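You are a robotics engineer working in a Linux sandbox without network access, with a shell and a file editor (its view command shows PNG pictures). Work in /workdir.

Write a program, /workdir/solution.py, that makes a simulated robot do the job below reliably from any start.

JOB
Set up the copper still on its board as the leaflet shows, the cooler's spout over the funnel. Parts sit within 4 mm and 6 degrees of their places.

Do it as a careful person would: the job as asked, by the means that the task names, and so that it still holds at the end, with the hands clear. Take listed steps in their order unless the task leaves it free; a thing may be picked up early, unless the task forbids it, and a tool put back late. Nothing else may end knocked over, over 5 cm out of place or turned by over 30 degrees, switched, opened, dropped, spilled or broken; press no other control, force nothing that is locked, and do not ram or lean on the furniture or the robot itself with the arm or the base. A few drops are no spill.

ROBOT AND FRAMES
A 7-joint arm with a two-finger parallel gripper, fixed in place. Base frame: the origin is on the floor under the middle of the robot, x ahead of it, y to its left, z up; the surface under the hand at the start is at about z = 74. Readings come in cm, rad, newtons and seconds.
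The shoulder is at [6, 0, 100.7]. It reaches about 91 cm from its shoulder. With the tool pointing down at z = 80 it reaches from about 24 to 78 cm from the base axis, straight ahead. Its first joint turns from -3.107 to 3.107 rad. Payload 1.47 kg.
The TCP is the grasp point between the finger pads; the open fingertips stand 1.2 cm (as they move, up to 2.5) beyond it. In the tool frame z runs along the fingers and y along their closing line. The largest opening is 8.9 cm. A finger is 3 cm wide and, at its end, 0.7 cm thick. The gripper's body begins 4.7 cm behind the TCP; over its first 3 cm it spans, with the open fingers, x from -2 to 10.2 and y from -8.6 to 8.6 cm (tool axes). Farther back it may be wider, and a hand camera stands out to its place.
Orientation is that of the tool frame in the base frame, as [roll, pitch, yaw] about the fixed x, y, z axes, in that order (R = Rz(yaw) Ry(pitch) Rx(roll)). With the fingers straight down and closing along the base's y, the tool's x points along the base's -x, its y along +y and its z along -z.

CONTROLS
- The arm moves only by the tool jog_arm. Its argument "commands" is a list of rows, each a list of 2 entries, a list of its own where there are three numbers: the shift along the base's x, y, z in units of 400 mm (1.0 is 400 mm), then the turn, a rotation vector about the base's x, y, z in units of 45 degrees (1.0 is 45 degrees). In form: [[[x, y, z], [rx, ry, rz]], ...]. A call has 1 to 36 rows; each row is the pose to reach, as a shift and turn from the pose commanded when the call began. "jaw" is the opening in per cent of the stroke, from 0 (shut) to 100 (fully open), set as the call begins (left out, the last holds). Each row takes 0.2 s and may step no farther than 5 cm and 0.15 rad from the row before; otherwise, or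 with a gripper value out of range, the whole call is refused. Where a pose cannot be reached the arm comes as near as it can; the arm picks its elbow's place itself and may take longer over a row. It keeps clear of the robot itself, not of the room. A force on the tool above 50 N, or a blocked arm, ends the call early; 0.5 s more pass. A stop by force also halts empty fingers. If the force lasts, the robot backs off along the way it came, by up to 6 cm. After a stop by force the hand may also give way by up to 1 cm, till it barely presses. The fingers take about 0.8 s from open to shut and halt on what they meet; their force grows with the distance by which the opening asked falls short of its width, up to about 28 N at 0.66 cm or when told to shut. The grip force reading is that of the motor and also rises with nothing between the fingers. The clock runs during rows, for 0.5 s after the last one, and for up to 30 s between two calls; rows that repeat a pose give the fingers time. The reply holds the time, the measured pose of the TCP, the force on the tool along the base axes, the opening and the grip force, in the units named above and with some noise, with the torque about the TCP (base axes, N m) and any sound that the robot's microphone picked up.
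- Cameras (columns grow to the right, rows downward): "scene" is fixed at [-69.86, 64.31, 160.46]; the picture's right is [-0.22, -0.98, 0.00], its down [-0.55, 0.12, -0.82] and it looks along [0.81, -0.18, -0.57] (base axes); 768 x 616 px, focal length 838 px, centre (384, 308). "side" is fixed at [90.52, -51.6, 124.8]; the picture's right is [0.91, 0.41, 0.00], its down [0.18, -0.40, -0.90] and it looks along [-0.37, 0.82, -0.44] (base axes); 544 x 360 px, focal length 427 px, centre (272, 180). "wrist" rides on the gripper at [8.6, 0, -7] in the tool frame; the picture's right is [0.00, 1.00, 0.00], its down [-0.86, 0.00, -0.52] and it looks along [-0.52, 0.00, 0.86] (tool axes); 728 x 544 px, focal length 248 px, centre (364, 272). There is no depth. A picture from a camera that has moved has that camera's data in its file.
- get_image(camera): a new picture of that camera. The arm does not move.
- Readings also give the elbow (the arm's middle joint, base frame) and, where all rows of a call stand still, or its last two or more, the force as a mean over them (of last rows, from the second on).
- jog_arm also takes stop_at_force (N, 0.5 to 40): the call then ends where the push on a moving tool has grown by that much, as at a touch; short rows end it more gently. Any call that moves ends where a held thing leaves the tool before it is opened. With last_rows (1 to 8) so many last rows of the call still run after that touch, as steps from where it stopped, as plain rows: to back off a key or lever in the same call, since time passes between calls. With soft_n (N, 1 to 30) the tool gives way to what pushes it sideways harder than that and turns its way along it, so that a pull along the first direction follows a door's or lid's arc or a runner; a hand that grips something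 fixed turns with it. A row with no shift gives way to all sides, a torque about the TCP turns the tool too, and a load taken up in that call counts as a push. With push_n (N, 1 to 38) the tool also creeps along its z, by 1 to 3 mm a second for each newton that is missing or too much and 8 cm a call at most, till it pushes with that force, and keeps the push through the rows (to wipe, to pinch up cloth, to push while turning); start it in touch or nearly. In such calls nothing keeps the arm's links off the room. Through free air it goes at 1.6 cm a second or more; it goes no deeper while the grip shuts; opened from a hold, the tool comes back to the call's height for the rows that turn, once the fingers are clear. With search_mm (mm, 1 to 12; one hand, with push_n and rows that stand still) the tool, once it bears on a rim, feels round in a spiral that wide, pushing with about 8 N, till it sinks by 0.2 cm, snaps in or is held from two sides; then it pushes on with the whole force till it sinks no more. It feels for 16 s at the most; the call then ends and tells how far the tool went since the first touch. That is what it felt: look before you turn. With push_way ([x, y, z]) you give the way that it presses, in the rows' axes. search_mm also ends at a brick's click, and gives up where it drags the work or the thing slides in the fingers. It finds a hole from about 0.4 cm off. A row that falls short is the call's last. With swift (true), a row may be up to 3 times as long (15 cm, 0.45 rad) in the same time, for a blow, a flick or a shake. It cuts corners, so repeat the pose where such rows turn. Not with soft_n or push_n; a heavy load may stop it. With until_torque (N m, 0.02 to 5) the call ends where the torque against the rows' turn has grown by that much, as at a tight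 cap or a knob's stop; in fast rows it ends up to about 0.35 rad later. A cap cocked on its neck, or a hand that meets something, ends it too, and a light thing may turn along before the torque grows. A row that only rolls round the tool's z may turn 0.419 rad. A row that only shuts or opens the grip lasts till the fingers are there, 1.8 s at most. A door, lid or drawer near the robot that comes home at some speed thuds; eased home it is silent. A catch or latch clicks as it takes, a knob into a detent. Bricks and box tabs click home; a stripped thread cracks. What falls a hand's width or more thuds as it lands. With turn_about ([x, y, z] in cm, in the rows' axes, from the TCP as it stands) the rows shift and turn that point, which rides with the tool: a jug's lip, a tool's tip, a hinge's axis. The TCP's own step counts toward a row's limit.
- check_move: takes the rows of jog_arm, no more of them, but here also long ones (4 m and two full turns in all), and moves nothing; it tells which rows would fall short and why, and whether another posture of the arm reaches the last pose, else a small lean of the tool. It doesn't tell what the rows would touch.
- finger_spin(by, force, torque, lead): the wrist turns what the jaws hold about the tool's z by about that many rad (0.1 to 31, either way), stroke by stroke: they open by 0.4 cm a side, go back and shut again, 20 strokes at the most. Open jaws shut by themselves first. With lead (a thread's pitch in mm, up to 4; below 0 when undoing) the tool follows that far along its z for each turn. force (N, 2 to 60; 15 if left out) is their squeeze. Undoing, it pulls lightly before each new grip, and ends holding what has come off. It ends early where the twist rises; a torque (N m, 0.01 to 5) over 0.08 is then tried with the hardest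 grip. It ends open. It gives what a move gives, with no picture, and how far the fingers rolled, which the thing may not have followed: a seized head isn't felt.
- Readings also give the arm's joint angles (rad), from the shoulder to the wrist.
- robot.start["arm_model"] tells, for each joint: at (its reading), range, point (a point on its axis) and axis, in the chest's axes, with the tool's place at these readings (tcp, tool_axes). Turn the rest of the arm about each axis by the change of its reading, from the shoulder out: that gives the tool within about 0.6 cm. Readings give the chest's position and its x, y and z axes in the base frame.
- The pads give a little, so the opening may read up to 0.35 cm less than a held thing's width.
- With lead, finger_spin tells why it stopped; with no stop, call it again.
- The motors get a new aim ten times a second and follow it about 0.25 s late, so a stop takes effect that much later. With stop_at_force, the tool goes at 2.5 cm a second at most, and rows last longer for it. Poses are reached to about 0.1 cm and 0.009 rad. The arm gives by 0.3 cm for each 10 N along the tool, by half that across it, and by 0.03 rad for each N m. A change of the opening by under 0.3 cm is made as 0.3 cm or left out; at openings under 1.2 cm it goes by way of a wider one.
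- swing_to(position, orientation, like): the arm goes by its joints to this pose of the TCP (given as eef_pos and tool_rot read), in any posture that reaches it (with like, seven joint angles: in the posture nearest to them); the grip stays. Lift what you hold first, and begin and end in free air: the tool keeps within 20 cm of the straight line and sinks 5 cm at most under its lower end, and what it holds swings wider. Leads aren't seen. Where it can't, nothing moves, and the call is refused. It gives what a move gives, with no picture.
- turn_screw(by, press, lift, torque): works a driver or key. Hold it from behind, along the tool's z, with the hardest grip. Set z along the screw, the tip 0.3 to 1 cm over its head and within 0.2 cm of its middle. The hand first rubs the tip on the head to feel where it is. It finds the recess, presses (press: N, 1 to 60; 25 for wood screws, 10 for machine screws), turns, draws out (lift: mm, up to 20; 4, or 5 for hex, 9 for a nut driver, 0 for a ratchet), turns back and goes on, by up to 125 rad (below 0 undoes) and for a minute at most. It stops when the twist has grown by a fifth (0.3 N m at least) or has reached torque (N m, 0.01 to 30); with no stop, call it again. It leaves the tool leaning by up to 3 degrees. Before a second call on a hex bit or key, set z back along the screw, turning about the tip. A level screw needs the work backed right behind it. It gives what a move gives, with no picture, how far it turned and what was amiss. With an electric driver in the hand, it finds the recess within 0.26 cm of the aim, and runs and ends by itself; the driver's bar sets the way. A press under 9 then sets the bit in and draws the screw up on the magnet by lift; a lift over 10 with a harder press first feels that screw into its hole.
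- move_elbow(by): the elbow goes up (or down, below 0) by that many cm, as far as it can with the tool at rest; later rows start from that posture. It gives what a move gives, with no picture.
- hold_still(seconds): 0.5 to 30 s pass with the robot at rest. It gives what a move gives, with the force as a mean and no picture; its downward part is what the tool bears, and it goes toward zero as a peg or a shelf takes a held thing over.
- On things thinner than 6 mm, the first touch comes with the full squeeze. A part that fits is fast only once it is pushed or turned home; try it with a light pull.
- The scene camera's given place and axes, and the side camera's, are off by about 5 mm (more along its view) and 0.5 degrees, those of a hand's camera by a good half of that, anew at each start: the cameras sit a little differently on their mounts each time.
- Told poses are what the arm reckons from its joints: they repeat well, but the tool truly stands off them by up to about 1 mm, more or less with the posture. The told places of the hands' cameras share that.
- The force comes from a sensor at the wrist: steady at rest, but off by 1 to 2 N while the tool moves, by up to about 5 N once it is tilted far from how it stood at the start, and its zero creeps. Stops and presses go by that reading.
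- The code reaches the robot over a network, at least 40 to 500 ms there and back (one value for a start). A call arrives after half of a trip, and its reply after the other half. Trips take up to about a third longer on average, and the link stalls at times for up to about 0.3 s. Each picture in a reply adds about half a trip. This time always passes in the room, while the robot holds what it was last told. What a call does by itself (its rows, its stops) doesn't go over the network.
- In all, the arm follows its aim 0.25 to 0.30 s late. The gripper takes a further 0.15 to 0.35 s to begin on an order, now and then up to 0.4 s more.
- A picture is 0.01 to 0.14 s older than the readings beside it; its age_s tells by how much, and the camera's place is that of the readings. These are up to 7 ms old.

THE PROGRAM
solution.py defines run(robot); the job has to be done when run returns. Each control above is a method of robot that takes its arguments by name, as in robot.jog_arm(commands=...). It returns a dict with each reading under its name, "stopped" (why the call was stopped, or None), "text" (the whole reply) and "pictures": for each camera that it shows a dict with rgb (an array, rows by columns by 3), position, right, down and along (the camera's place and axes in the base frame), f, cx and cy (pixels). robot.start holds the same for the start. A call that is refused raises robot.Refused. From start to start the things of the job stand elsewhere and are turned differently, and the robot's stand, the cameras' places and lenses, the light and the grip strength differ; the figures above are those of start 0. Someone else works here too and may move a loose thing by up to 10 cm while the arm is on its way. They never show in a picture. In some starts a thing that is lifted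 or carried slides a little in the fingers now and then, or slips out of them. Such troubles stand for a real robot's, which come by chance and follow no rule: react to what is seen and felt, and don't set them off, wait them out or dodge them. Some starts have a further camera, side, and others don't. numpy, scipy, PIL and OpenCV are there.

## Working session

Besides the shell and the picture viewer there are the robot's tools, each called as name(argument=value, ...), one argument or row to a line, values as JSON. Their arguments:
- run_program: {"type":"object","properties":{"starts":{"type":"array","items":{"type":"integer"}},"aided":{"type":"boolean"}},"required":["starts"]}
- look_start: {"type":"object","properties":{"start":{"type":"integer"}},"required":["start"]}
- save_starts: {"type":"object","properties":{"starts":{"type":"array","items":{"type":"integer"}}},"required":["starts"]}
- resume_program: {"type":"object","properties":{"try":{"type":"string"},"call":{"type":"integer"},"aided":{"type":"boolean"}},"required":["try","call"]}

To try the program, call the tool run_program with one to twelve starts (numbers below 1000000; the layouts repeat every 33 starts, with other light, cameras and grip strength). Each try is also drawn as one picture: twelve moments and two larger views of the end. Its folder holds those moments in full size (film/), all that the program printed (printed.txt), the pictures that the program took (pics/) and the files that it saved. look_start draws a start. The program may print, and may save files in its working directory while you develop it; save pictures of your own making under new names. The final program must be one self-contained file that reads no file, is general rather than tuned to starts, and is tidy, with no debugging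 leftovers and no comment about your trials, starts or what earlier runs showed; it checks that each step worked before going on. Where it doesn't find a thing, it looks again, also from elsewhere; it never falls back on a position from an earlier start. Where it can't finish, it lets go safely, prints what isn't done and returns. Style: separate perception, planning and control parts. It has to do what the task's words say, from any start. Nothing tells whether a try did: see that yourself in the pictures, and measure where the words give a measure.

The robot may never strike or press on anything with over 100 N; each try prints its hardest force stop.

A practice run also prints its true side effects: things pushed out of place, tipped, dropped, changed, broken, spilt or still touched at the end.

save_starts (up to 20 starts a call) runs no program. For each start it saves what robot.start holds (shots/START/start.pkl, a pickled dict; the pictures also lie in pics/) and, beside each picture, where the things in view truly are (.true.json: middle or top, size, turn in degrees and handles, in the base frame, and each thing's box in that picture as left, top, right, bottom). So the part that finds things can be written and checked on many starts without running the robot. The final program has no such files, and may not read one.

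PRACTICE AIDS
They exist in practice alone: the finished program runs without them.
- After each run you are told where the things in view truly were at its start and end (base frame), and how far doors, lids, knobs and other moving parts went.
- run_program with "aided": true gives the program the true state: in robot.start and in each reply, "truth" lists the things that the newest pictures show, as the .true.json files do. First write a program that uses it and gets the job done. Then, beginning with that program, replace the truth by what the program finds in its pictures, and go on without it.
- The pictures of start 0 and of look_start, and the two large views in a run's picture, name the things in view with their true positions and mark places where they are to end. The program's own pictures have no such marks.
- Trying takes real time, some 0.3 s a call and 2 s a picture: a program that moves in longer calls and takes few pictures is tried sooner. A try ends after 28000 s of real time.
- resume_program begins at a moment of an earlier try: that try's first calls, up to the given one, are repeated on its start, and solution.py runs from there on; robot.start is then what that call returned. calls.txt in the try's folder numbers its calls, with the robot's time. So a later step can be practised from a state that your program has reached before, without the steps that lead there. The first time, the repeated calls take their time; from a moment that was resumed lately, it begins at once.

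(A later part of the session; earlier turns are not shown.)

View /tmp/m1.png

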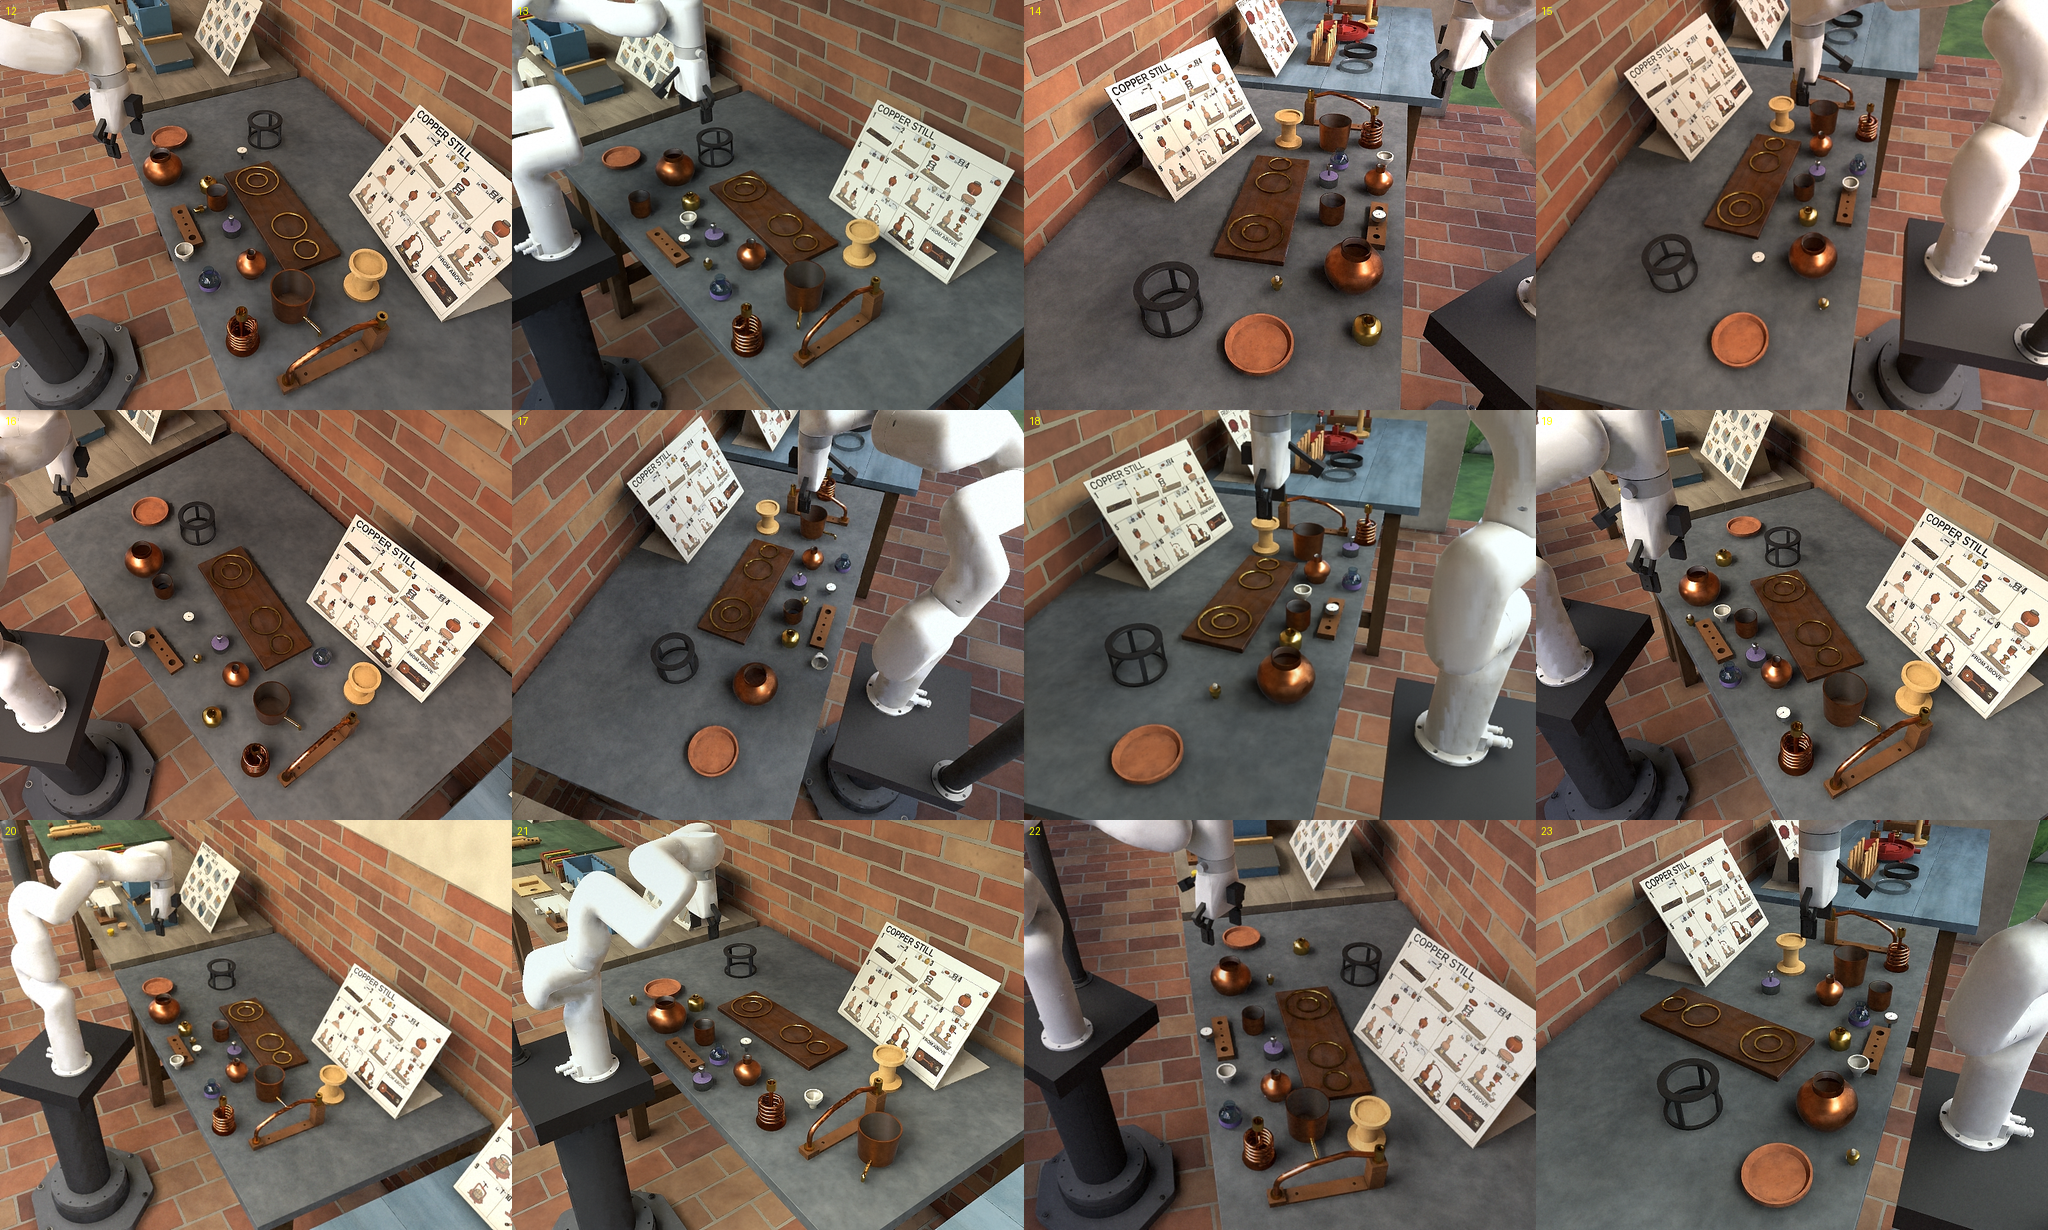

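View /tmp/m2.png

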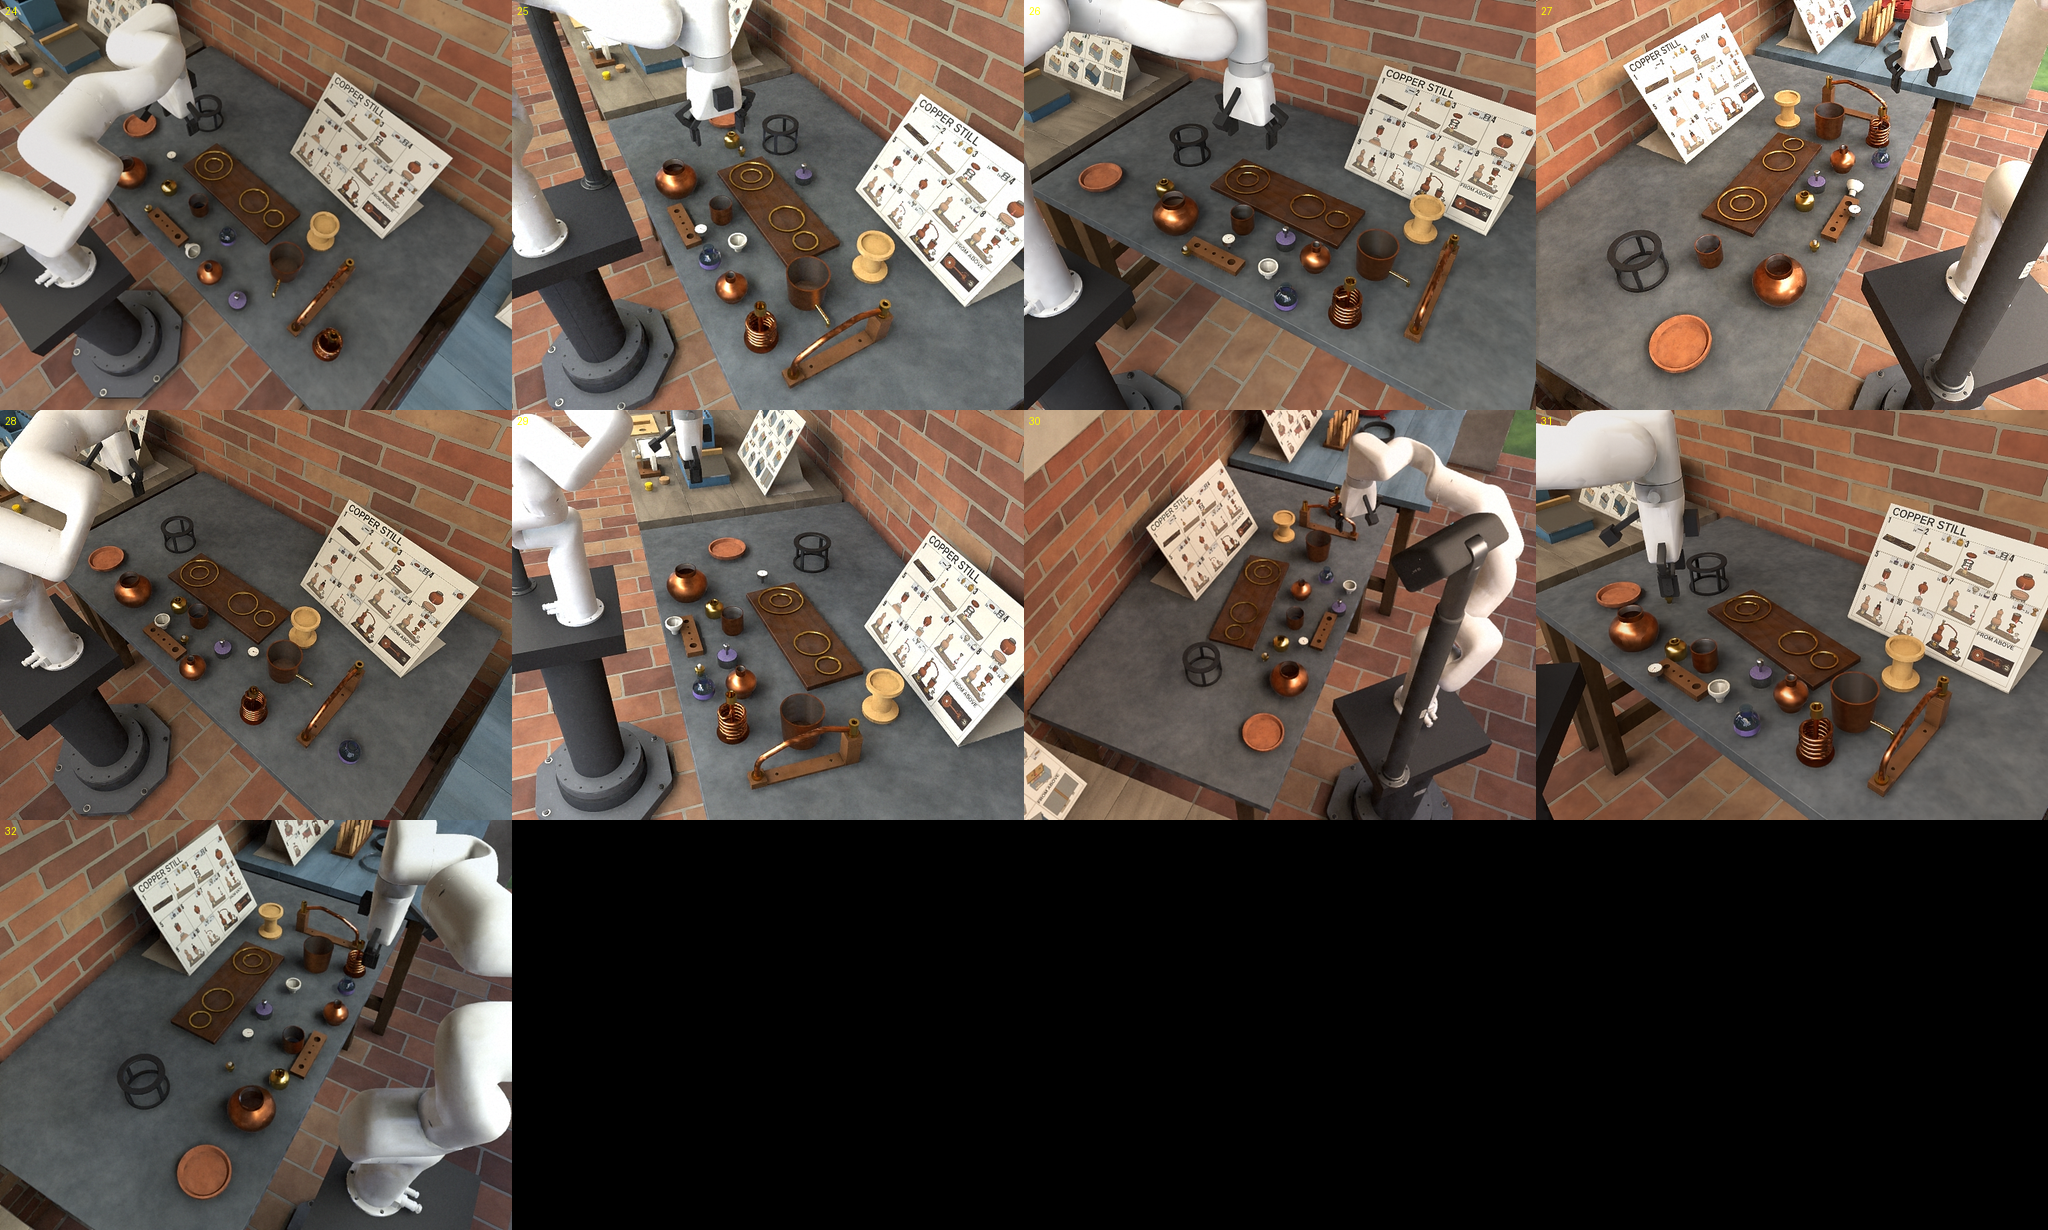

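```bash
mkdir -p /workdir/dev; cd /workdir; cat > dev/g.py <<'E'
import json,pickle,numpy as np,glob,os
from PIL import Image
def loadpic(path):
    p=json.load(open(path.replace('.png','.json')))
    p={k:(np.array(v) if isinstance(v,list) else v) for k,v in p.items()}
    p['rgb']=np.array(Image.open(path).convert('RGB'))
    return p
def ray(p,u,v):
    d=p['along']+p['right']*(u-p['cx'])/p['f']+p['down']*(v-p['cy'])/p['f']
    return d/np.linalg.norm(d)
def proj(p,X):
    d=np.asarray(X,float)-p['position']
    z=d@p['along']
    return np.stack([p['cx']+p['f']*(d@p['right'])/z,p['cy']+p['f']*(d@p['down'])/z],-1)
def tri(obs):
    A=np.zeros((3,3));b=np.zeros(3)
    for p,u,v in obs:
        d=ray(p,u,v);M=np.eye(3)-np.outer(d,d);A+=M;b+=M@p['position']
    return np.linalg.solve(A,b)
def onz(p,u,v,z):
    d=ray(p,u,v);return p['position']+d*(z-p['position'][2])/d[2]
def truth(s):
    T={}
    for f in glob.glob(f'/workdir/shots/{s}/pics/000_*.true.json'):
        for t in json.load(open(f))['things']: T[t['name']]=t
    return T
E
cd dev; python3 -c "
from g import *
a=loadpic('../shots/0/pics/000_scene.png');b=loadpic('../shots/0/pics/000_side.png')
print(tri([(a,220,145),(b,385,66)]),tri([(a,347,77),(b,529,93)]),onz(a,298,293,74),onz(b,464,260,74))
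"
```

```text
[ 70.728352    62.98032803 102.0878296 ] [100.61081909  35.07322919 103.42586598] [61.58655053 51.71156123 74.        ] [96.84589306 26.70184751 74.        ]
```

```bash
cd /workdir; cat > dev/ex.py <<'E'
import numpy as np, pickle, time
from scipy.spatial.transform import Rotation as Rot
CAM_T=np.array([8.6,0,-7.]); CAM_ALONG=np.array([-0.5159,0,0.8567])
def Rz(a): return Rot.from_rotvec([0,0,a]).as_matrix()
def Ry(a): return Rot.from_rotvec([0,a,0]).as_matrix()
DOWN=np.diag([-1.,1,-1])
def ori(az,tilt=0,roll=0):
    "tool z leaning outward by tilt toward az; roll about tool z"
    return Rz(az)@Ry(-tilt)@DOWN@Rz(roll)
class Arm:
    def __init__(s,robot):
        s.r=robot; s.last=robot.start; s.n=0
    @property
    def p(s): return np.array(s.last['eef_pos'])
    @property
    def R(s): return Rot.from_euler('xyz',s.last['tool_rot']).as_matrix()
    def rows(s,p,R,step=4.5,astep=0.14):
        d=np.array(p)-s.p; rv=Rot.from_matrix(R@s.R.T).as_rotvec()
        n=max(1,int(np.ceil(max(np.linalg.norm(d)/step,np.linalg.norm(rv)/astep))))
        return [[list(d*k/n/40),list(rv*k/n/(np.pi/4))] for k in range(1,n+1)]
    def go(s,p,R=None,step=4.5,astep=0.14,**kw):
        R=s.R if R is None else R
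        while True:
            rows=s.rows(p,R,step,astep)
            s.last=s.r.jog_arm(commands=rows[:36],**kw)
            if len(rows)<=36 or s.last['stopped']: break
        e=np.linalg.norm(s.p-p)
        if e>0.3 or s.last['stopped']: print('go',np.round(p,1),'err',round(e,2),s.last['stopped'])
        return s.last
    def pic(s,cam='wrist'):
        r=s.r.get_image(camera=cam); return r
    def look(s,target,R,dist):
        c=np.array(target)-dist*(R@CAM_ALONG)
        return c-R@CAM_T
E
cat > solution.py <<'E'
import sys,os,time
sys.path.insert(0,'/workdir/dev')
from ex import *
def run(robot):
    print(os.getcwd(), os.listdir('.'), os.cpu_count())
    a=Arm(robot)
    print([m for m in dir(robot) if not m.startswith('_')])
    TL=np.array([70.7,63,102.5]);TR=np.array([100.6,35,102.5]);BL=np.array([61.6,51.7,74.])
    az=np.radians(46)
    R=ori(az,np.radians(33))
    r=a.go([45,20,108],ori(az))
    print(r['text']); print(r.keys(), r['pictures'].keys())
    for fu,fv in [(0.2,0.3),(0.5,0.3),(0.8,0.3),(0.8,0.6),(0.5,0.6),(0.2,0.6)]:
        t=TL+(TR-TL)*fu+(BL-TL)*fv
        p=a.look(t,R,15)
        print(robot.check_move(commands=a.rows(p,R))['text'])
        t0=time.time()
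        a.go(p,R); t1=time.time()
        r=a.pic(); print(t1-t0,time.time()-t1,r['text'])
E
```

```text
(no output)
```

run_program(
  starts=[0],
  aided=true,
)

```text
start 0: the program ran to its end; ended at 14 s after 19 calls; force stops 0; side effects: none; picture: runs/003_start0/film.png
truly, at the start (base frame, cm): still board middle [45.8, 45.3, 75.1], turned -48.0 degrees; spirit burner middle [17.9, 34.0, 76.1], turned 156.0 degrees; wick holder middle [36.1, 25.5, 75.7], turned 39.0 degrees; iron stand middle [31.4, 77.6, 77.9], turned -65.0 degrees; clay heat dish middle [15.7, 64.7, 75.0], turned -21.0 degrees; still pot middle [14.2, 45.6, 78.2], turned -45.0 degrees; herb column middle [32.9, 32.8, 76.9], turned -49.0 degrees; lavender basket middle [38.0, 17.2, 77.0], turned -133.0 degrees; onion helmet middle [45.3, 22.4, 77.7], turned -47.0 degrees; collecting flask middle [75.4, -3.5, 76.8], turned -42.0 degrees; enamel funnel middle [26.5, 38.9, 75.9], turned -89.0 degrees; cooler pedestal middle [73.3, 23.8, 78.6], turned -35.0 degrees; cooler bucket middle [60.2, 13.3, 78.3], turned -48.0 degrees; cooling coil middle [55.1, 0.9, 79.8], turned -20.0 degrees; swan neck pipe middle [69.5, 4.4, 80.1], turned -135.0 degrees; dial thermometer middle [23.6, 24.9, 75.7], turned 18.0 degrees
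truly, at the end (base frame, cm): still board middle [45.8, 45.3, 75.1], turned -48.0 degrees; spirit burner middle [17.9, 34.0, 76.1], turned 156.0 degrees; wick holder middle [36.1, 25.5, 75.7], turned 39.0 degrees; iron stand middle [31.4, 77.6, 77.9], turned -65.0 degrees; clay heat dish middle [15.7, 64.7, 75.0], turned -21.0 degrees; still pot middle [14.2, 45.6, 78.2], turned -45.0 degrees; herb column middle [32.9, 32.8, 76.9], turned -49.0 degrees; lavender basket middle [38.0, 17.2, 77.0], turned -133.0 degrees; onion helmet middle [45.3, 22.4, 77.7], turned -47.0 degrees; collecting flask middle [75.4, -3.5, 76.8], turned -42.0 degrees; enamel funnel middle [26.5, 38.9, 75.9], turned -89.0 degrees; cooler pedestal middle [73.3, 23.8, 78.6], turned -35.0 degrees; cooler bucket middle [60.2, 13.3, 78.3], turned -48.0 degrees; cooling coil middle [55.1, 0.9, 79.8], turned -20.0 degrees; swan neck pipe middle [69.5, 4.4, 80.1], turned -135.0 degrees; dial thermometer middle [23.6, 24.9, 75.7], turned 18.0 degrees
/workdir/runs/003_start0 ['.link', 'solution.py', 'printed.txt', 'pics'] 2
['Refused', 'start']
t: 1.9
eef_pos: [44.97, 20.06, 108.06]
tool_rot: [-3.142, 0.004, -2.335]
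force: [0.0, 0.0, -0.2]
wrist_torque: [0.0, -0.01, 0.0]
opening: 8.88
grasp_force: 0.0
joint angles: [2.084, -0.679, -1.161, 1.827, -0.616, 1.614, -2.958]
elbow: [18.39, -12.3, 124.82]
joints allow a turn about the tool's z of: [6.283, -0.524]
chest position: [0.0, -0.01, 100.7]
chest axes: [[1.0, 0.0, 0.0], [0.0, 1.0, 0.0], [0.0, 0.0, 1.0]]
dict_keys(['stopped', 'text', 't', 'eef_pos', 'tool_rot', 'force', 'wrist_torque', 'opening', 'grasp_force', 'joint angles', 'elbow', "joints allow a turn about the tool's z of", 'chest position', 'chest axes', 'truth', 'pictures']) dict_keys([])
would fall short: row 8, 9, 10 (row 8: joint 1 at its end (1 is at the shoulder); short by 4.1 cm and 0.052 rad; no clear posture reaches the last pose from here; it does with the tool turned by [0.384, -0.367, 0.0] rad about the base axes)
go [72.2 52.2 99.3] err 12.64 None
3.191021203994751 3.0765087604522705 taken
would fall short: row 1, 2, 3, 4 (row 1: joint 1 at its end (1 is at the shoulder); short by 4.0 cm and 0.035 rad; no clear posture reaches the last pose from here)
go [81.2 43.8 99.3] err 16.84 None
0.9184041023254395 1.6742966175079346 taken
would fall short: row 1, 2, 3, 4, 5, 6 (row 1: joint 1 at its end (1 is at the shoulder); short by 4.0 cm and 0.017 rad; no clear posture reaches the last pose from here)
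go [90.2 35.4 99.3] err 26.31 None
0.9797687530517578 1.7033283710479736 taken
would fall short: row 2, 3, 4, 5, 6, 7 (row 2: joint 1 at its end (1 is at the shoulder); short by 1.8 cm and 0.017 rad; no clear posture reaches the last pose from here)
go [87.4 32.  90.8] err 21.13 None
1.3085002899169922 2.4264252185821533 taken
would fall short: row 1, 2, 3 (row 1: joint 1 at its end (1 is at the shoulder); short by 3.3 cm and 0.035 rad; another posture of the arm reaches the last pose)
go [78.5 40.4 90.8] err 11.44 None
0.9405598640441895 1.7252585887908936 taken
would fall short: row 1, 2, 3 (row 1: joint 1 at its end (1 is at the shoulder); short by 3.1 cm and 0.035 rad; another posture of the arm reaches the last pose)
go [69.5 48.8 90.8] err 11.06 None
0.9328227043151855 1.6193993091583252 taken
```

```bash
cd /workdir; ls -la runs/003_start0 runs/003_start0/*/; cat runs/003_start0/calls.txt; ls runs
```

```text
runs/003_start0:
total 1108
drwxr-xr-x 4 agent agent    4096 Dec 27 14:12 .
drwxr-xr-x 3 agent agent    4096 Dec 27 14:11 ..
-rw-r--r-- 1 agent agent     352 Jan  1  1970 calls.txt
drwxr-xr-x 2 agent agent    4096 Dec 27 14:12 film
-rw-r--r-- 1 agent agent 1102931 Jan  1  1970 film.png
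drwxr-xr-x 2 agent agent    4096 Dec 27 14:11 pics
-rw-r--r-- 1 agent agent    2305 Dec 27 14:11 printed.txt
-rw-r--r-- 1 agent agent     770 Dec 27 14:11 solution.py

runs/003_start0/film/:
total 3408
drwxr-xr-x 2 agent agent   4096 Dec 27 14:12 .
drwxr-xr-x 4 agent agent   4096 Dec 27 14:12 ..
-rw-r--r-- 1 agent agent 296613 Jan  1  1970 00_0s.png
-rw-r--r-- 1 agent agent 296613 Jan  1  1970 01_0s.png
-rw-r--r-- 1 agent agent 284562 Jan  1  1970 02_5s.png
-rw-r--r-- 1 agent agent 284562 Jan  1  1970 03_5s.png
-rw-r--r-- 1 agent agent 284562 Jan  1  1970 04_5s.png
-rw-r--r-- 1 agent agent 284562 Jan  1  1970 05_5s.png
-rw-r--r-- 1 agent agent 284981 Jan  1  1970 06_10s.png
-rw-r--r-- 1 agent agent 284981 Jan  1  1970 07_10s.png
-rw-r--r-- 1 agent agent 284981 Jan  1  1970 08_10s.png
-rw-r--r-- 1 agent agent 284981 Jan  1  1970 09_10s.png
-rw-r--r-- 1 agent agent 292771 Jan  1  1970 10_14s.png
-rw-r--r-- 1 agent agent 292771 Jan  1  1970 11_14s.png

runs/003_start0/pics/:
total 5456
drwxr-xr-x 2 agent agent   4096 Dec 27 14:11 .
drwxr-xr-x 4 agent agent   4096 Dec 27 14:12 ..
-rw-r--r-- 1 agent agent    198 Jan  1  1970 000_scene.json
-rw-r--r-- 1 agent agent 784835 Jan  1  1970 000_scene.png
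-rw-r--r-- 1 agent agent    193 Jan  1  1970 000_side.json
-rw-r--r-- 1 agent agent 309861 Jan  1  1970 000_side.png
-rw-r--r-- 1 agent agent    193 Jan  1  1970 000_wrist.json
-rw-r--r-- 1 agent agent 676951 Jan  1  1970 000_wrist.png
-rw-r--r-- 1 agent agent    196 Jan  1  1970 004_wrist.json
-rw-r--r-- 1 agent agent 628265 Jan  1  1970 004_wrist.png
-rw-r--r-- 1 agent agent    196 Jan  1  1970 008_wrist.json
-rw-r--r-- 1 agent agent 628522 Jan  1  1970 008_wrist.png
-rw-r--r-- 1 agent agent    195 Jan  1  1970 011_wrist.json
-rw-r--r-- 1 agent agent 626173 Jan  1  1970 011_wrist.png
-rw-r--r-- 1 agent agent    195 Jan  1  1970 015_wrist.json
-rw-r--r-- 1 agent agent 624040 Jan  1  1970 015_wrist.png
-rw-r--r-- 1 agent agent    195 Jan  1  1970 018_wrist.json
-rw-r--r-- 1 agent agent 620445 Jan  1  1970 018_wrist.png
-rw-r--r-- 1 agent agent    193 Jan  1  1970 021_wrist.json
-rw-r--r-- 1 agent agent 623318 Jan  1  1970 021_wrist.png
1 1.9 s jog_arm
2 2.2 s check_move
3 4.7 s jog_arm
4 5.0 s get_image
5 5.5 s check_move
6 6.5 s jog_arm
7 6.8 s get_image
8 7.2 s check_move
9 8.2 s jog_arm
10 8.4 s get_image
11 8.8 s check_move
12 10.2 s jog_arm
13 10.5 s get_image
14 10.9 s check_move
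15 11.9 s jog_arm
16 12.2 s get_image
17 12.7 s check_move
18 13.7 s jog_arm
19 13.9 s get_image
003_start0
```

View /workdir/runs/003_start0/film.png

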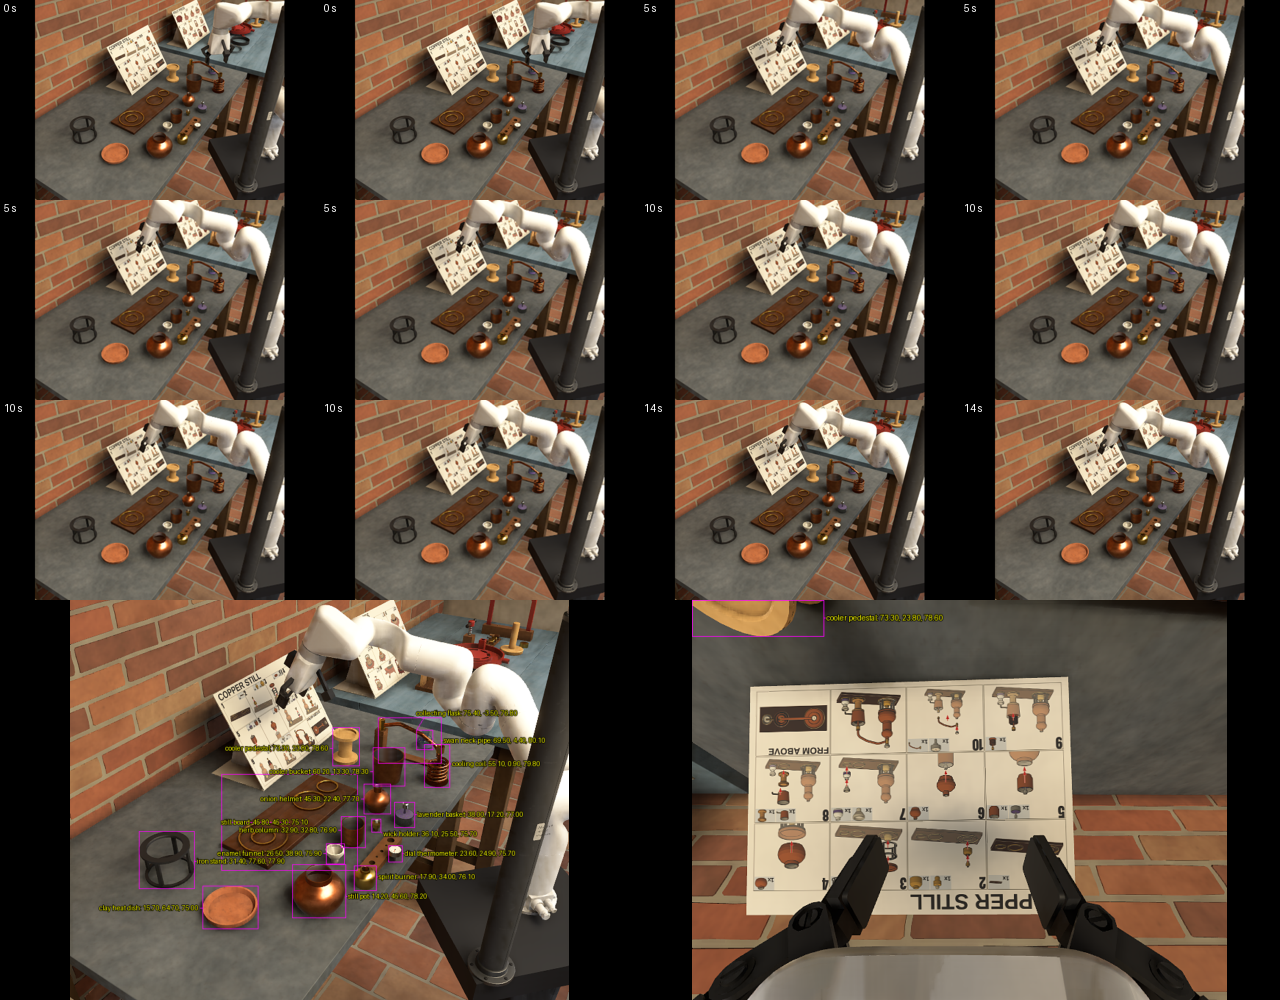

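```bash
cd /workdir/dev; cat > /tmp/k.py <<'E'
import pickle,numpy as np
from scipy.spatial.transform import Rotation as Rot
np.set_printoptions(precision=3,suppress=True)
for s in [0,1,2,5,13,25]:
    d=pickle.load(open(f'/workdir/shots/{s}/start.pkl','rb'));m=d['arm_model']
    P=np.array(m['point']);A=np.array(m['axis']);tcp=np.array(m['tcp']);ax=np.array(m['tool_axes']);q=np.array(m['at'])
    for i in range(7):
        R=Rot.from_rotvec(-q[i]*A[i]/np.linalg.norm(A[i])).as_matrix();c=P[i].copy()
        P[i+1:]=(P[i+1:]-c)@R.T+c;A[i+1:]=A[i+1:]@R.T;tcp=(tcp-c)@R.T+c;ax=ax@R.T
    if s<2: print(P,A,tcp,ax,m['range'],sep='\n')
for s in range(33):
    d=pickle.load(open(f'/workdir/shots/{s}/start.pkl','rb'));print(s,d['joint angles'],d['elbow'],d['eef_pos'])
E
python3 /tmp/k.py; cat ../runs/003_start0/printed.txt | head -3
```

```text
[[ 6.     0.     0.   ]
 [ 6.     0.     0.   ]
 [ 5.998  0.    29.302]
 [11.25  -0.006 29.297]
 [ 3.496  0.002 63.546]
 [ 3.496  0.002 63.546]
 [-4.101 -0.005 73.256]]
[[ 0.  0.  1.]
 [-0.  1.  0.]
 [-0. -0.  1.]
 [-0.  1.  0.]
 [ 0. -0.  1.]
 [ 0.  1.  0.]
 [ 0. -0.  1.]]
[-4.103 -0.009 88.236]
[[-1.  0.  0.]
 [-0. -1. -0.]
 [ 0. -0.  1.]]
[[-3.05433, 3.05433], [-2.02458, 2.05949], [-3.05433, 3.05433], [-0.05236, 3.15905], [-3.05433, 3.05433], [-1.65806, 3.10669], [-3.05433, 3.05433]]
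[[ 6.     0.     0.   ]
 [ 6.     0.     0.   ]
 [ 5.997 -0.003 29.298]
 [11.254  0.002 29.301]
 [ 3.504 -0.002 63.551]
 [ 3.504 -0.002 63.551]
 [-4.091 -0.008 73.258]]
[[ 0.  0.  1.]
 [ 0.  1.  0.]
 [ 0.  0.  1.]
 [-0.  1.  0.]
 [ 0. -0.  1.]
 [-0.  1.  0.]
 [ 0. -0.  1.]]
[-4.084 -0.005 88.238]
[[-1. -0.  0.]
 [ 0. -1. -0.]
 [ 0. -0.  1.]]
[[-3.05433, 3.05433], [-2.02458, 2.05949], [-3.05433, 3.05433], [-0.05236, 3.15905], [-3.05433, 3.05433], [-1.65806, 3.10669], [-3.05433, 3.05433]]
0 [1.59, -0.691, -1.093, 2.192, -0.618, 1.36, -2.384] [10.97, -16.7, 124.82] [44.84, 9.16, 99.09]
1 [-1.148, -0.068, -0.028, 1.97, -0.003, 1.237, 1.965] [7.2, -3.0, 130.32] [23.55, -42.28, 101.76]
2 [0.855, 0.003, 0.024, 1.998, 0.0, 1.14, -2.262] [9.39, 4.1, 130.01] [36.22, 36.4, 98.0]
3 [-1.733, -0.88, 1.131, 2.143, 0.775, 1.501, 2.274] [14.08, 20.13, 121.1] [45.52, -8.52, 99.57]
4 [1.045, -0.183, 0.0, 1.932, 0.002, 1.395, -2.091] [5.9, -0.18, 130.51] [27.26, 36.78, 107.38]
5 [-1.269, -0.34, 0.002, 2.339, 0.0, 1.143, 1.874] [4.6, 4.61, 130.11] [17.13, -35.43, 98.21]
6 [-1.265, -0.384, 0.003, 2.313, 0.002, 1.213, 1.878] [4.19, 5.79, 129.81] [17.06, -34.55, 100.4]
7 [1.686, -0.684, -1.084, 2.119, -0.6, 1.417, -2.323] [12.5, -15.99, 124.89] [44.74, 12.0, 101.42]
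8 [1.419, -0.731, -0.998, 2.009, -0.597, 1.581, -2.588] [7.72, -17.89, 124.4] [45.57, 0.32, 106.53]
9 [1.567, -0.789, -1.103, 2.133, -0.691, 1.466, -2.44] [10.6, -19.1, 123.02] [46.06, 4.41, 100.74]
10 [0.838, -0.237, -0.237, 2.058, -0.058, 1.314, -2.52] [5.6, -2.29, 130.4] [40.63, 22.22, 104.53]
11 [1.11, -0.864, -0.639, 2.204, -0.473, 1.679, -2.534] [0.11, -18.9, 122.88] [35.73, 1.48, 108.8]
12 [0.805, -0.421, -0.035, 2.395, -0.016, 1.169, -2.363] [1.2, -5.3, 129.59] [31.2, 24.17, 98.55]
13 [-1.703, -0.826, 1.082, 2.073, 0.707, 1.546, 2.323] [13.19, 19.12, 122.41] [45.58, -8.16, 102.76]
14 [-1.716, -0.831, 1.108, 2.117, 0.724, 1.499, 2.299] [13.61, 19.21, 122.18] [45.51, -8.9, 100.96]
15 [-0.55, 0.019, -0.017, 1.904, 0.002, 1.216, 2.576] [10.9, -3.1, 129.9] [46.7, -25.9, 100.67]
16 [1.454, -0.049, 0.033, 1.796, 0.002, 1.395, -1.655] [6.29, 3.82, 130.18] [9.87, 46.32, 107.22]
17 [-0.586, -0.101, -0.141, 1.908, -0.016, 1.332, 2.414] [7.39, -1.79, 130.41] [39.33, -30.31, 105.19]
18 [-0.553, 0.014, -0.021, 1.848, 0.0, 1.279, 2.566] [10.71, -3.09, 129.89] [46.51, -26.23, 102.85]
19 [1.347, -0.955, -0.773, 2.124, -0.621, 1.765, -2.442] [4.78, -22.0, 120.68] [38.38, 0.2, 108.84]
20 [1.159, -0.086, 0.04, 1.874, 0.003, 1.353, -1.944] [6.89, 2.61, 130.29] [22.5, 42.36, 105.83]
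21 [1.625, -0.745, -1.101, 2.136, -0.656, 1.436, -2.381] [11.7, -17.88, 123.79] [45.59, 7.95, 100.64]
22 [0.81, -0.227, -0.164, 2.056, -0.047, 1.314, -2.482] [5.59, -1.69, 130.4] [39.51, 24.01, 104.38]
23 [-0.651, -0.237, 0.201, 2.162, 0.049, 1.213, 2.669] [5.09, 2.01, 130.39] [43.02, -17.01, 100.96]
24 [1.426, -0.723, -1.124, 1.963, -0.641, 1.548, -2.698] [8.09, -18.21, 124.19] [48.07, -4.48, 104.94]
25 [1.161, -0.054, 0.003, 1.918, 0.0, 1.279, -1.977] [7.4, 3.41, 130.18] [24.27, 42.51, 103.14]
26 [-0.576, 0.017, -0.014, 1.871, 0.0, 1.255, 2.552] [10.8, -3.24, 129.88] [46.13, -26.91, 101.94]
27 [1.391, -0.742, -1.121, 2.122, -0.661, 1.435, -2.635] [7.39, -18.73, 123.81] [46.8, -2.31, 100.58]
28 [1.438, -0.766, -0.876, 2.056, -0.562, 1.627, -2.452] [7.6, -18.3, 124.1] [42.22, 4.87, 107.96]
29 [1.508, -0.639, -0.883, 2.112, -0.48, 1.48, -2.361] [9.09, -14.98, 126.22] [41.76, 12.25, 105.33]
30 [1.599, -0.567, -1.227, 1.81, -0.531, 1.546, -2.698] [11.28, -14.11, 126.38] [50.95, 0.36, 107.52]
31 [1.517, -0.742, -0.96, 2.182, -0.592, 1.466, -2.367] [9.39, -17.79, 124.32] [42.6, 8.75, 102.45]
32 [-1.056, -0.283, -0.012, 2.059, -0.003, 1.365, 2.075] [4.39, 2.69, 130.32] [25.03, -34.7, 106.17]
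/workdir/runs/003_start0 ['.link', 'solution.py', 'printed.txt', 'pics'] 2
['Refused', 'start']
t: 1.9
```

```bash
cd /workdir; cat > dev/ex.py <<'E'
import numpy as np, pickle, time
from scipy.spatial.transform import Rotation as Rot
CAM_T=np.array([8.6,0,-7.]); CAM_ALONG=np.array([-0.5159,0,0.8567])
def Rz(a): c,s=np.cos(a),np.sin(a); return np.array([[c,-s,0],[s,c,0],[0,0,1.]])
def Ry(a): c,s=np.cos(a),np.sin(a); return np.array([[c,0,s],[0,1.,0],[-s,0,c]])
def Rx(a): c,s=np.cos(a),np.sin(a); return np.array([[1.,0,0],[0,c,-s],[0,s,c]])
DOWN=np.diag([1.,-1,-1])
def ori(az,tilt=0,roll=0):
    "camera outward; tool z leaning toward az by tilt; roll about tool z"
    return Rz(az)@Ry(-tilt)@DOWN@Rz(roll)
SH=np.array([6,0,100.7])
OFF=np.array([[0,0,0],[0,0,0],[0,0,29.3],[5.25,0,0],[-7.75,0,34.25],[0,0,0],[-7.6,0,9.7]])
LO=np.array([-3.054,-2.024,-3.054,-0.052,-3.054,-1.658,-3.054]);HI=np.array([3.054,2.059,3.054,3.159,3.054,3.106,3.054])
def fk(q):
    R=np.eye(3);p=SH.copy();P=[];A=[]
    for i in range(7):
        p=p+R@OFF[i];P.append(p);A.append(R[:,1 if i%2 else 2]);R=R@(Ry(q[i]) if i%2 else Rz(q[i]))
    return p+15*R[:,2],R@np.diag([-1.,-1,1]),np.array(P),np.array(A)
def ik(p,R,q0=None):
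    az=np.arctan2(p[1],p[0]-6)
    if q0 is None:
        q=np.array([az,0.4,0,1.4,0,1.2,0]);_,R0,_,_=fk(q)
        M=R0.T@R;q[6]=np.arctan2(M[1,0]-M[0,1],M[0,0]+M[1,1])
    else: q=np.array(q0,float)
    idx=[0,1,3,4,5,6]
    for it in range(60):
        t,Rt,P,A=fk(q)
        e=np.r_[(p-t)/30,Rot.from_matrix(R@Rt.T).as_rotvec()]
        if np.linalg.norm(e)<1e-4: return q
        J=np.r_[np.cross(A,t-P).T/30,A.T][:,idx]
        dq=J.T@np.linalg.solve(J@J.T+1e-3*np.eye(6),e)
        q[idx]+=dq/max(1,np.abs(dq).max()/0.4)
        q=np.clip(q,np.maximum(LO,[-9,-9,-9,0.45,-9,-9,-9]),HI)
    return None
class Arm:
    def __init__(s,robot):
        s.r=robot; s.last=robot.start; s.n=0
    @property
    def p(s): return np.array(s.last['eef_pos'])
    @property
    def q(s): return np.array(s.last['joint angles'])
    @property
    def R(s): return Rot.from_euler('xyz',s.last['tool_rot']).as_matrix()
    def rows(s,p,R,step=4.5,astep=0.14):
        d=np.array(p)-s.p; rv=Rot.from_matrix(R@s.R.T).as_rotvec()
        n=max(1,int(np.ceil(max(np.linalg.norm(d)/step,np.linalg.norm(rv)/astep))))
        return [[list(d*k/n/40),list(rv*k/n/(np.pi/4))] for k in range(1,n+1)]
    def go(s,p,R=None,step=4.5,astep=0.14,**kw):
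        R=s.R if R is None else R
        while True:
            rows=s.rows(p,R,step,astep)
            s.last=s.r.jog_arm(commands=rows[:36],**kw)
            if len(rows)<=36 or s.last['stopped']: break
        e=np.linalg.norm(s.p-p)
        if e>0.3 or s.last['stopped']: print('go',np.round(p,1),'err',round(e,2),s.last['stopped'],s.q)
        return s.last
    def swing(s,p,R):
        q=ik(np.array(p,float),R)
        if q is None: print('no ik',p); return None
        try:
            s.last=s.r.swing_to(position=[float(x) for x in p],orientation=list(Rot.from_matrix(R).as_euler('xyz')),like=[float(x) for x in q])
        except s.r.Refused as e:
            print('refused',e); return None
        print('swing',np.round(q,2),s.q,np.round(s.p-p,2))
        return s.last
    def jaw(s,w,n=1):
        s.last=s.r.jog_arm(commands=[[[0,0,0],[0,0,0]]]*n,jaw=w);return s.last
    def pic(s,cam='wrist',tag=''):
        r=s.r.get_image(camera=cam); p=r['pictures'][cam]
        p=dict(p);p['tcp']=s.p;p['R']=s.R;p['q']=s.q;p['opening']=s.last['opening'];p['truth']=r.get('truth')
        pickle.dump(p,open(f'p{s.n:03d}_{tag}.pkl','wb'));s.n+=1
        return p
    def look(s,target,R,dist):
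        c=np.array(target)-dist*(R@CAM_ALONG)
        return c-R@CAM_T
E
cat > solution.py <<'E'
import sys,os,time
sys.path.insert(0,'/workdir/dev')
from ex import *
def run(robot):
    a=Arm(robot)
    # leaflet of this layout, from the true board and the scene picture
    TL=np.array([70.7,63,102.5]);TR=np.array([100.6,35,102.5]);BL=np.array([61.6,51.7,74.])
    az=np.radians(46)
    a.go(a.p+[0,0,10])
    r=a.swing([45,25,108],ori(az,0.3))
    print(r['text'])
    a.jaw(100)
    R=ori(az,np.radians(72))
    for fu,fv in [(0.15,0.25),(0.5,0.25),(0.8,0.25),(0.8,0.55),(0.5,0.55),(0.15,0.55)]:
        t=TL+(TR-TL)*fu+(BL-TL)*fv
        p=a.look(t,R,18)
        print(p,ik(p,R))
        a.go(p,R); print(a.q)
        r=a.pic(tag='leaf')
    r=robot.get_image(camera='wrist');print(r.keys())
E
cd dev; python3 -c "
from ex import *
print(fk(np.array([1.59, -0.691, -1.093, 2.192, -0.618, 1.36, -2.384]))[:2])
TL=np.array([70.7,63,102.5]);TR=np.array([100.6,35,102.5]);BL=np.array([61.6,51.7,74.])
az=np.radians(46);R=ori(az,np.radians(72))
n=np.cross(TR-TL,BL-TL);n/=np.linalg.norm(n);print(n)
for fu,fv in [(0.15,0.25),(0.5,0.25),(0.8,0.25),(0.8,0.55),(0.5,0.55),(0.15,0.55)]:
    t=TL+(TR-TL)*fu+(BL-TL)*fv
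    p=t-18*R@CAM_ALONG-R@CAM_T
    print(p,ik(p,R),(p-TL)@n)
"
```

```text
(array([44.83605431,  9.1855572 , 99.08868157]), array([[-9.99998785e-01, -1.53436394e-03, -2.73513687e-04],
       [-1.53404937e-03,  9.99998166e-01, -1.14661715e-03],
       [ 2.75272514e-04, -1.14619617e-03, -9.99999305e-01]]))
[ 0.60949401  0.65085253 -0.45266769]
[67.49415225 50.36672548 98.62972348] [ 0.71706773  0.71723792  0.          1.28013592  2.50701512  0.13791403
 -2.53813124] -8.42439457307321
[77.95915225 40.56672548 98.62972348] [ 0.51452233  0.8125995   0.          1.19450463  1.94197812  0.29443013
 -2.04848399] -8.424394573073204
[86.92915225 32.16672548 98.62972348] [ 0.33559626  1.04369468  0.          0.85859178  1.53382172  0.44303575
 -1.68453373] -8.424394573073206
[84.19915225 28.77672548 90.07972348] [ 0.28869054  0.98200185  0.          1.13229509  1.90753474  0.51848642
 -2.12672938] -8.424394573073204
[75.22915225 37.17672548 90.07972348] [ 0.45627876  0.78750013  0.          1.42574696  2.29984725  0.44798577
 -2.46281573] -8.4243945730732
[64.76415225 46.97672548 90.07972348] [ 0.66363075  0.67669803  0.          1.5773736   2.7856286   0.3884078
 -2.85345163] -8.424394573073206
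```

```bash
cd /workdir; cat > solution.py <<'E'
import sys,os,time
sys.path.insert(0,'/workdir/dev')
from ex import *
def run(robot):
    a=Arm(robot)
    TL=np.array([70.7,63,102.5]);TR=np.array([100.6,35,102.5]);BL=np.array([61.6,51.7,74.])
    az=np.radians(46)
    a.go(a.p+[0,0,10])
    R=ori(az,np.radians(30),2.6)
    r=a.swing([50,30,108],R)
    print(r['text'])
    for fu,fv in [(0.2,0.3),(0.5,0.3),(0.8,0.3),(0.8,0.65),(0.5,0.7),(0.2,0.7)]:
        t=TL+(TR-TL)*fu+(BL-TL)*fv
        p=a.look(t,R,15)
        print(p,ik(p,R))
        a.go(p,R); print(a.q)
        r=a.pic(tag='leaf')
    r=robot.get_image(camera='wrist');print(r.keys())
E
cd dev; python3 -c "
from ex import *
TL=np.array([70.7,63,102.5]);TR=np.array([100.6,35,102.5]);BL=np.array([61.6,51.7,74.])
az=np.radians(46);R=ori(az,np.radians(30),2.6)
n=np.cross(TR-TL,BL-TL);n/=np.linalg.norm(n);print(n)
for fu,fv in  [(0.2,0.3),(0.5,0.3),(0.8,0.3),(0.8,0.65),(0.5,0.7),(0.2,0.7)]:
    t=TL+(TR-TL)*fu+(BL-TL)*fv
    p=t-15*R@CAM_ALONG-R@CAM_T
    print(p,ik(p,R),(p-TL)@n, [(p+R@[0,y,1.5]-TL)@n for y in (-5,5)])
"
```

```text
[ 0.60949401  0.65085253 -0.45266769]
[72.04258948 52.67413203 99.38578646] None -4.492613216479677 [np.float64(-1.8877576523548465), np.float64(-4.584042262733901)]
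[81.01258948 44.27413203 99.38578646] None -4.4926132164796755 [np.float64(-1.8877576523548447), np.float64(-4.5840422627339)]
[89.98258948 35.87413203 99.38578646] None -4.492613216479678 [np.float64(-1.8877576523548487), np.float64(-4.584042262733903)]
[86.79758948 31.91913203 89.41078646] None -4.492613216479676 [np.float64(-1.8877576523548443), np.float64(-4.584042262733899)]
[77.37258948 39.75413203 87.98578646] [0.47545725 1.08620796 0.         0.81361287 0.23669013 0.7555657
 2.1401493 ] -4.492613216479672 [np.float64(-1.8877576523548416), np.float64(-4.584042262733894)]
[68.40258948 48.15413203 87.98578646] [0.6443847  0.8951817  0.         1.16386614 0.1469081  0.56927084
 2.3384813 ] -4.492613216479674 [np.float64(-1.8877576523548416), np.float64(-4.584042262733896)]
```

```bash
cd /workdir/dev; python3 -c "
from g import *
a=loadpic('../shots/17/pics/000_scene.png')
Image.fromarray(a['rgb']).save('/tmp/a.png')
b=loadpic('../shots/17/pics/000_side.png')
W=Image.new('RGB',(768+544,616));W.paste(Image.fromarray(a['rgb']),(0,0));W.paste(Image.fromarray(b['rgb']),(768,0));W.save('/tmp/a.png')
print(onz(a,263,230,74),onz(a,349,121,74))
"
```

```text
[ 78.35217105 -25.24040323  74.        ] [ 75.37953851 -68.91281319  74.        ]
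```

View /tmp/a.png

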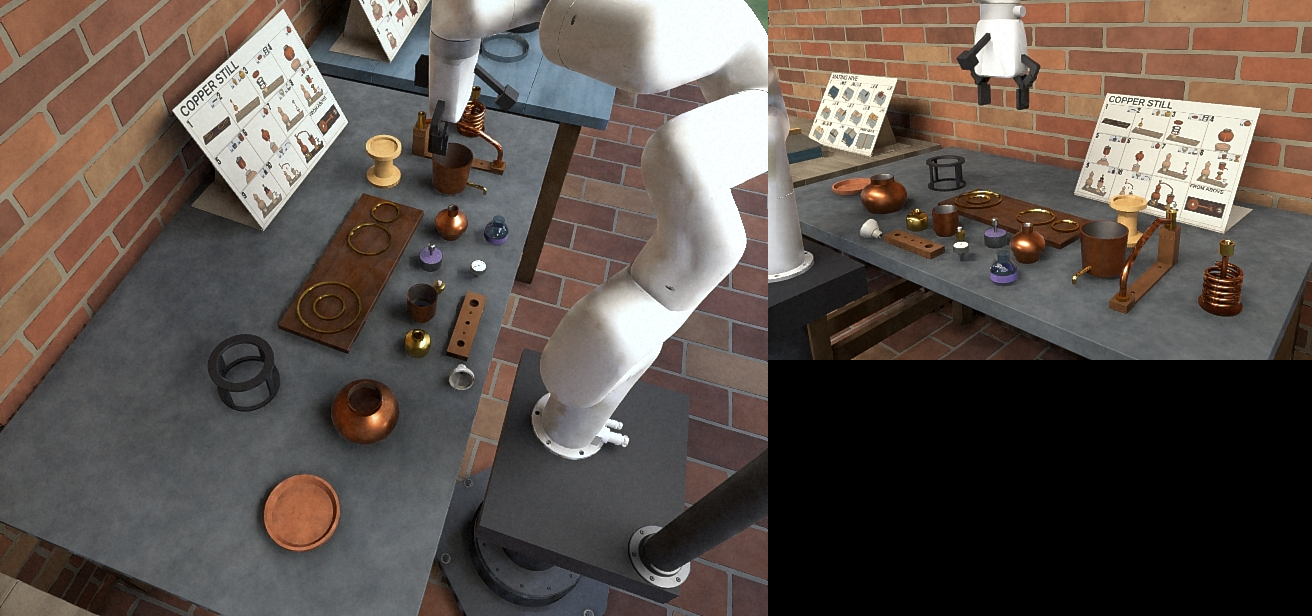

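```bash
cd /workdir; cat > solution.py <<'E'
import sys,os,time
sys.path.insert(0,'/workdir/dev')
from ex import *
def run(robot):
    a=Arm(robot)
    TL=np.array([70.7,63,102.5]);TR=np.array([100.6,35,102.5]);BL=np.array([61.6,51.7,74.])
    az=np.radians(46)
    a.go(a.p+[0,0,10])
    R=ori(az,np.radians(30),2.6)
    r=a.swing([50,30,108],R)
    print(r['text'])
    for fu,fv in [(0.2,0.35),(0.5,0.35),(0.75,0.4),(0.75,0.7),(0.5,0.7),(0.2,0.7)]:
        t=TL+(TR-TL)*fu+(BL-TL)*fv
        for d in np.arange(15.5,30,0.5):
            p=a.look(t,R,d)
            if ik(p,R) is not None: break
        p=a.look(t,R,d+0.7)
        print(d,p,ik(p,R))
        a.go(p,R); print(a.q)
        r=a.pic(tag='leaf')
    r=robot.get_image(camera='wrist');print(r.keys())
E
```

```text
(no output)
```

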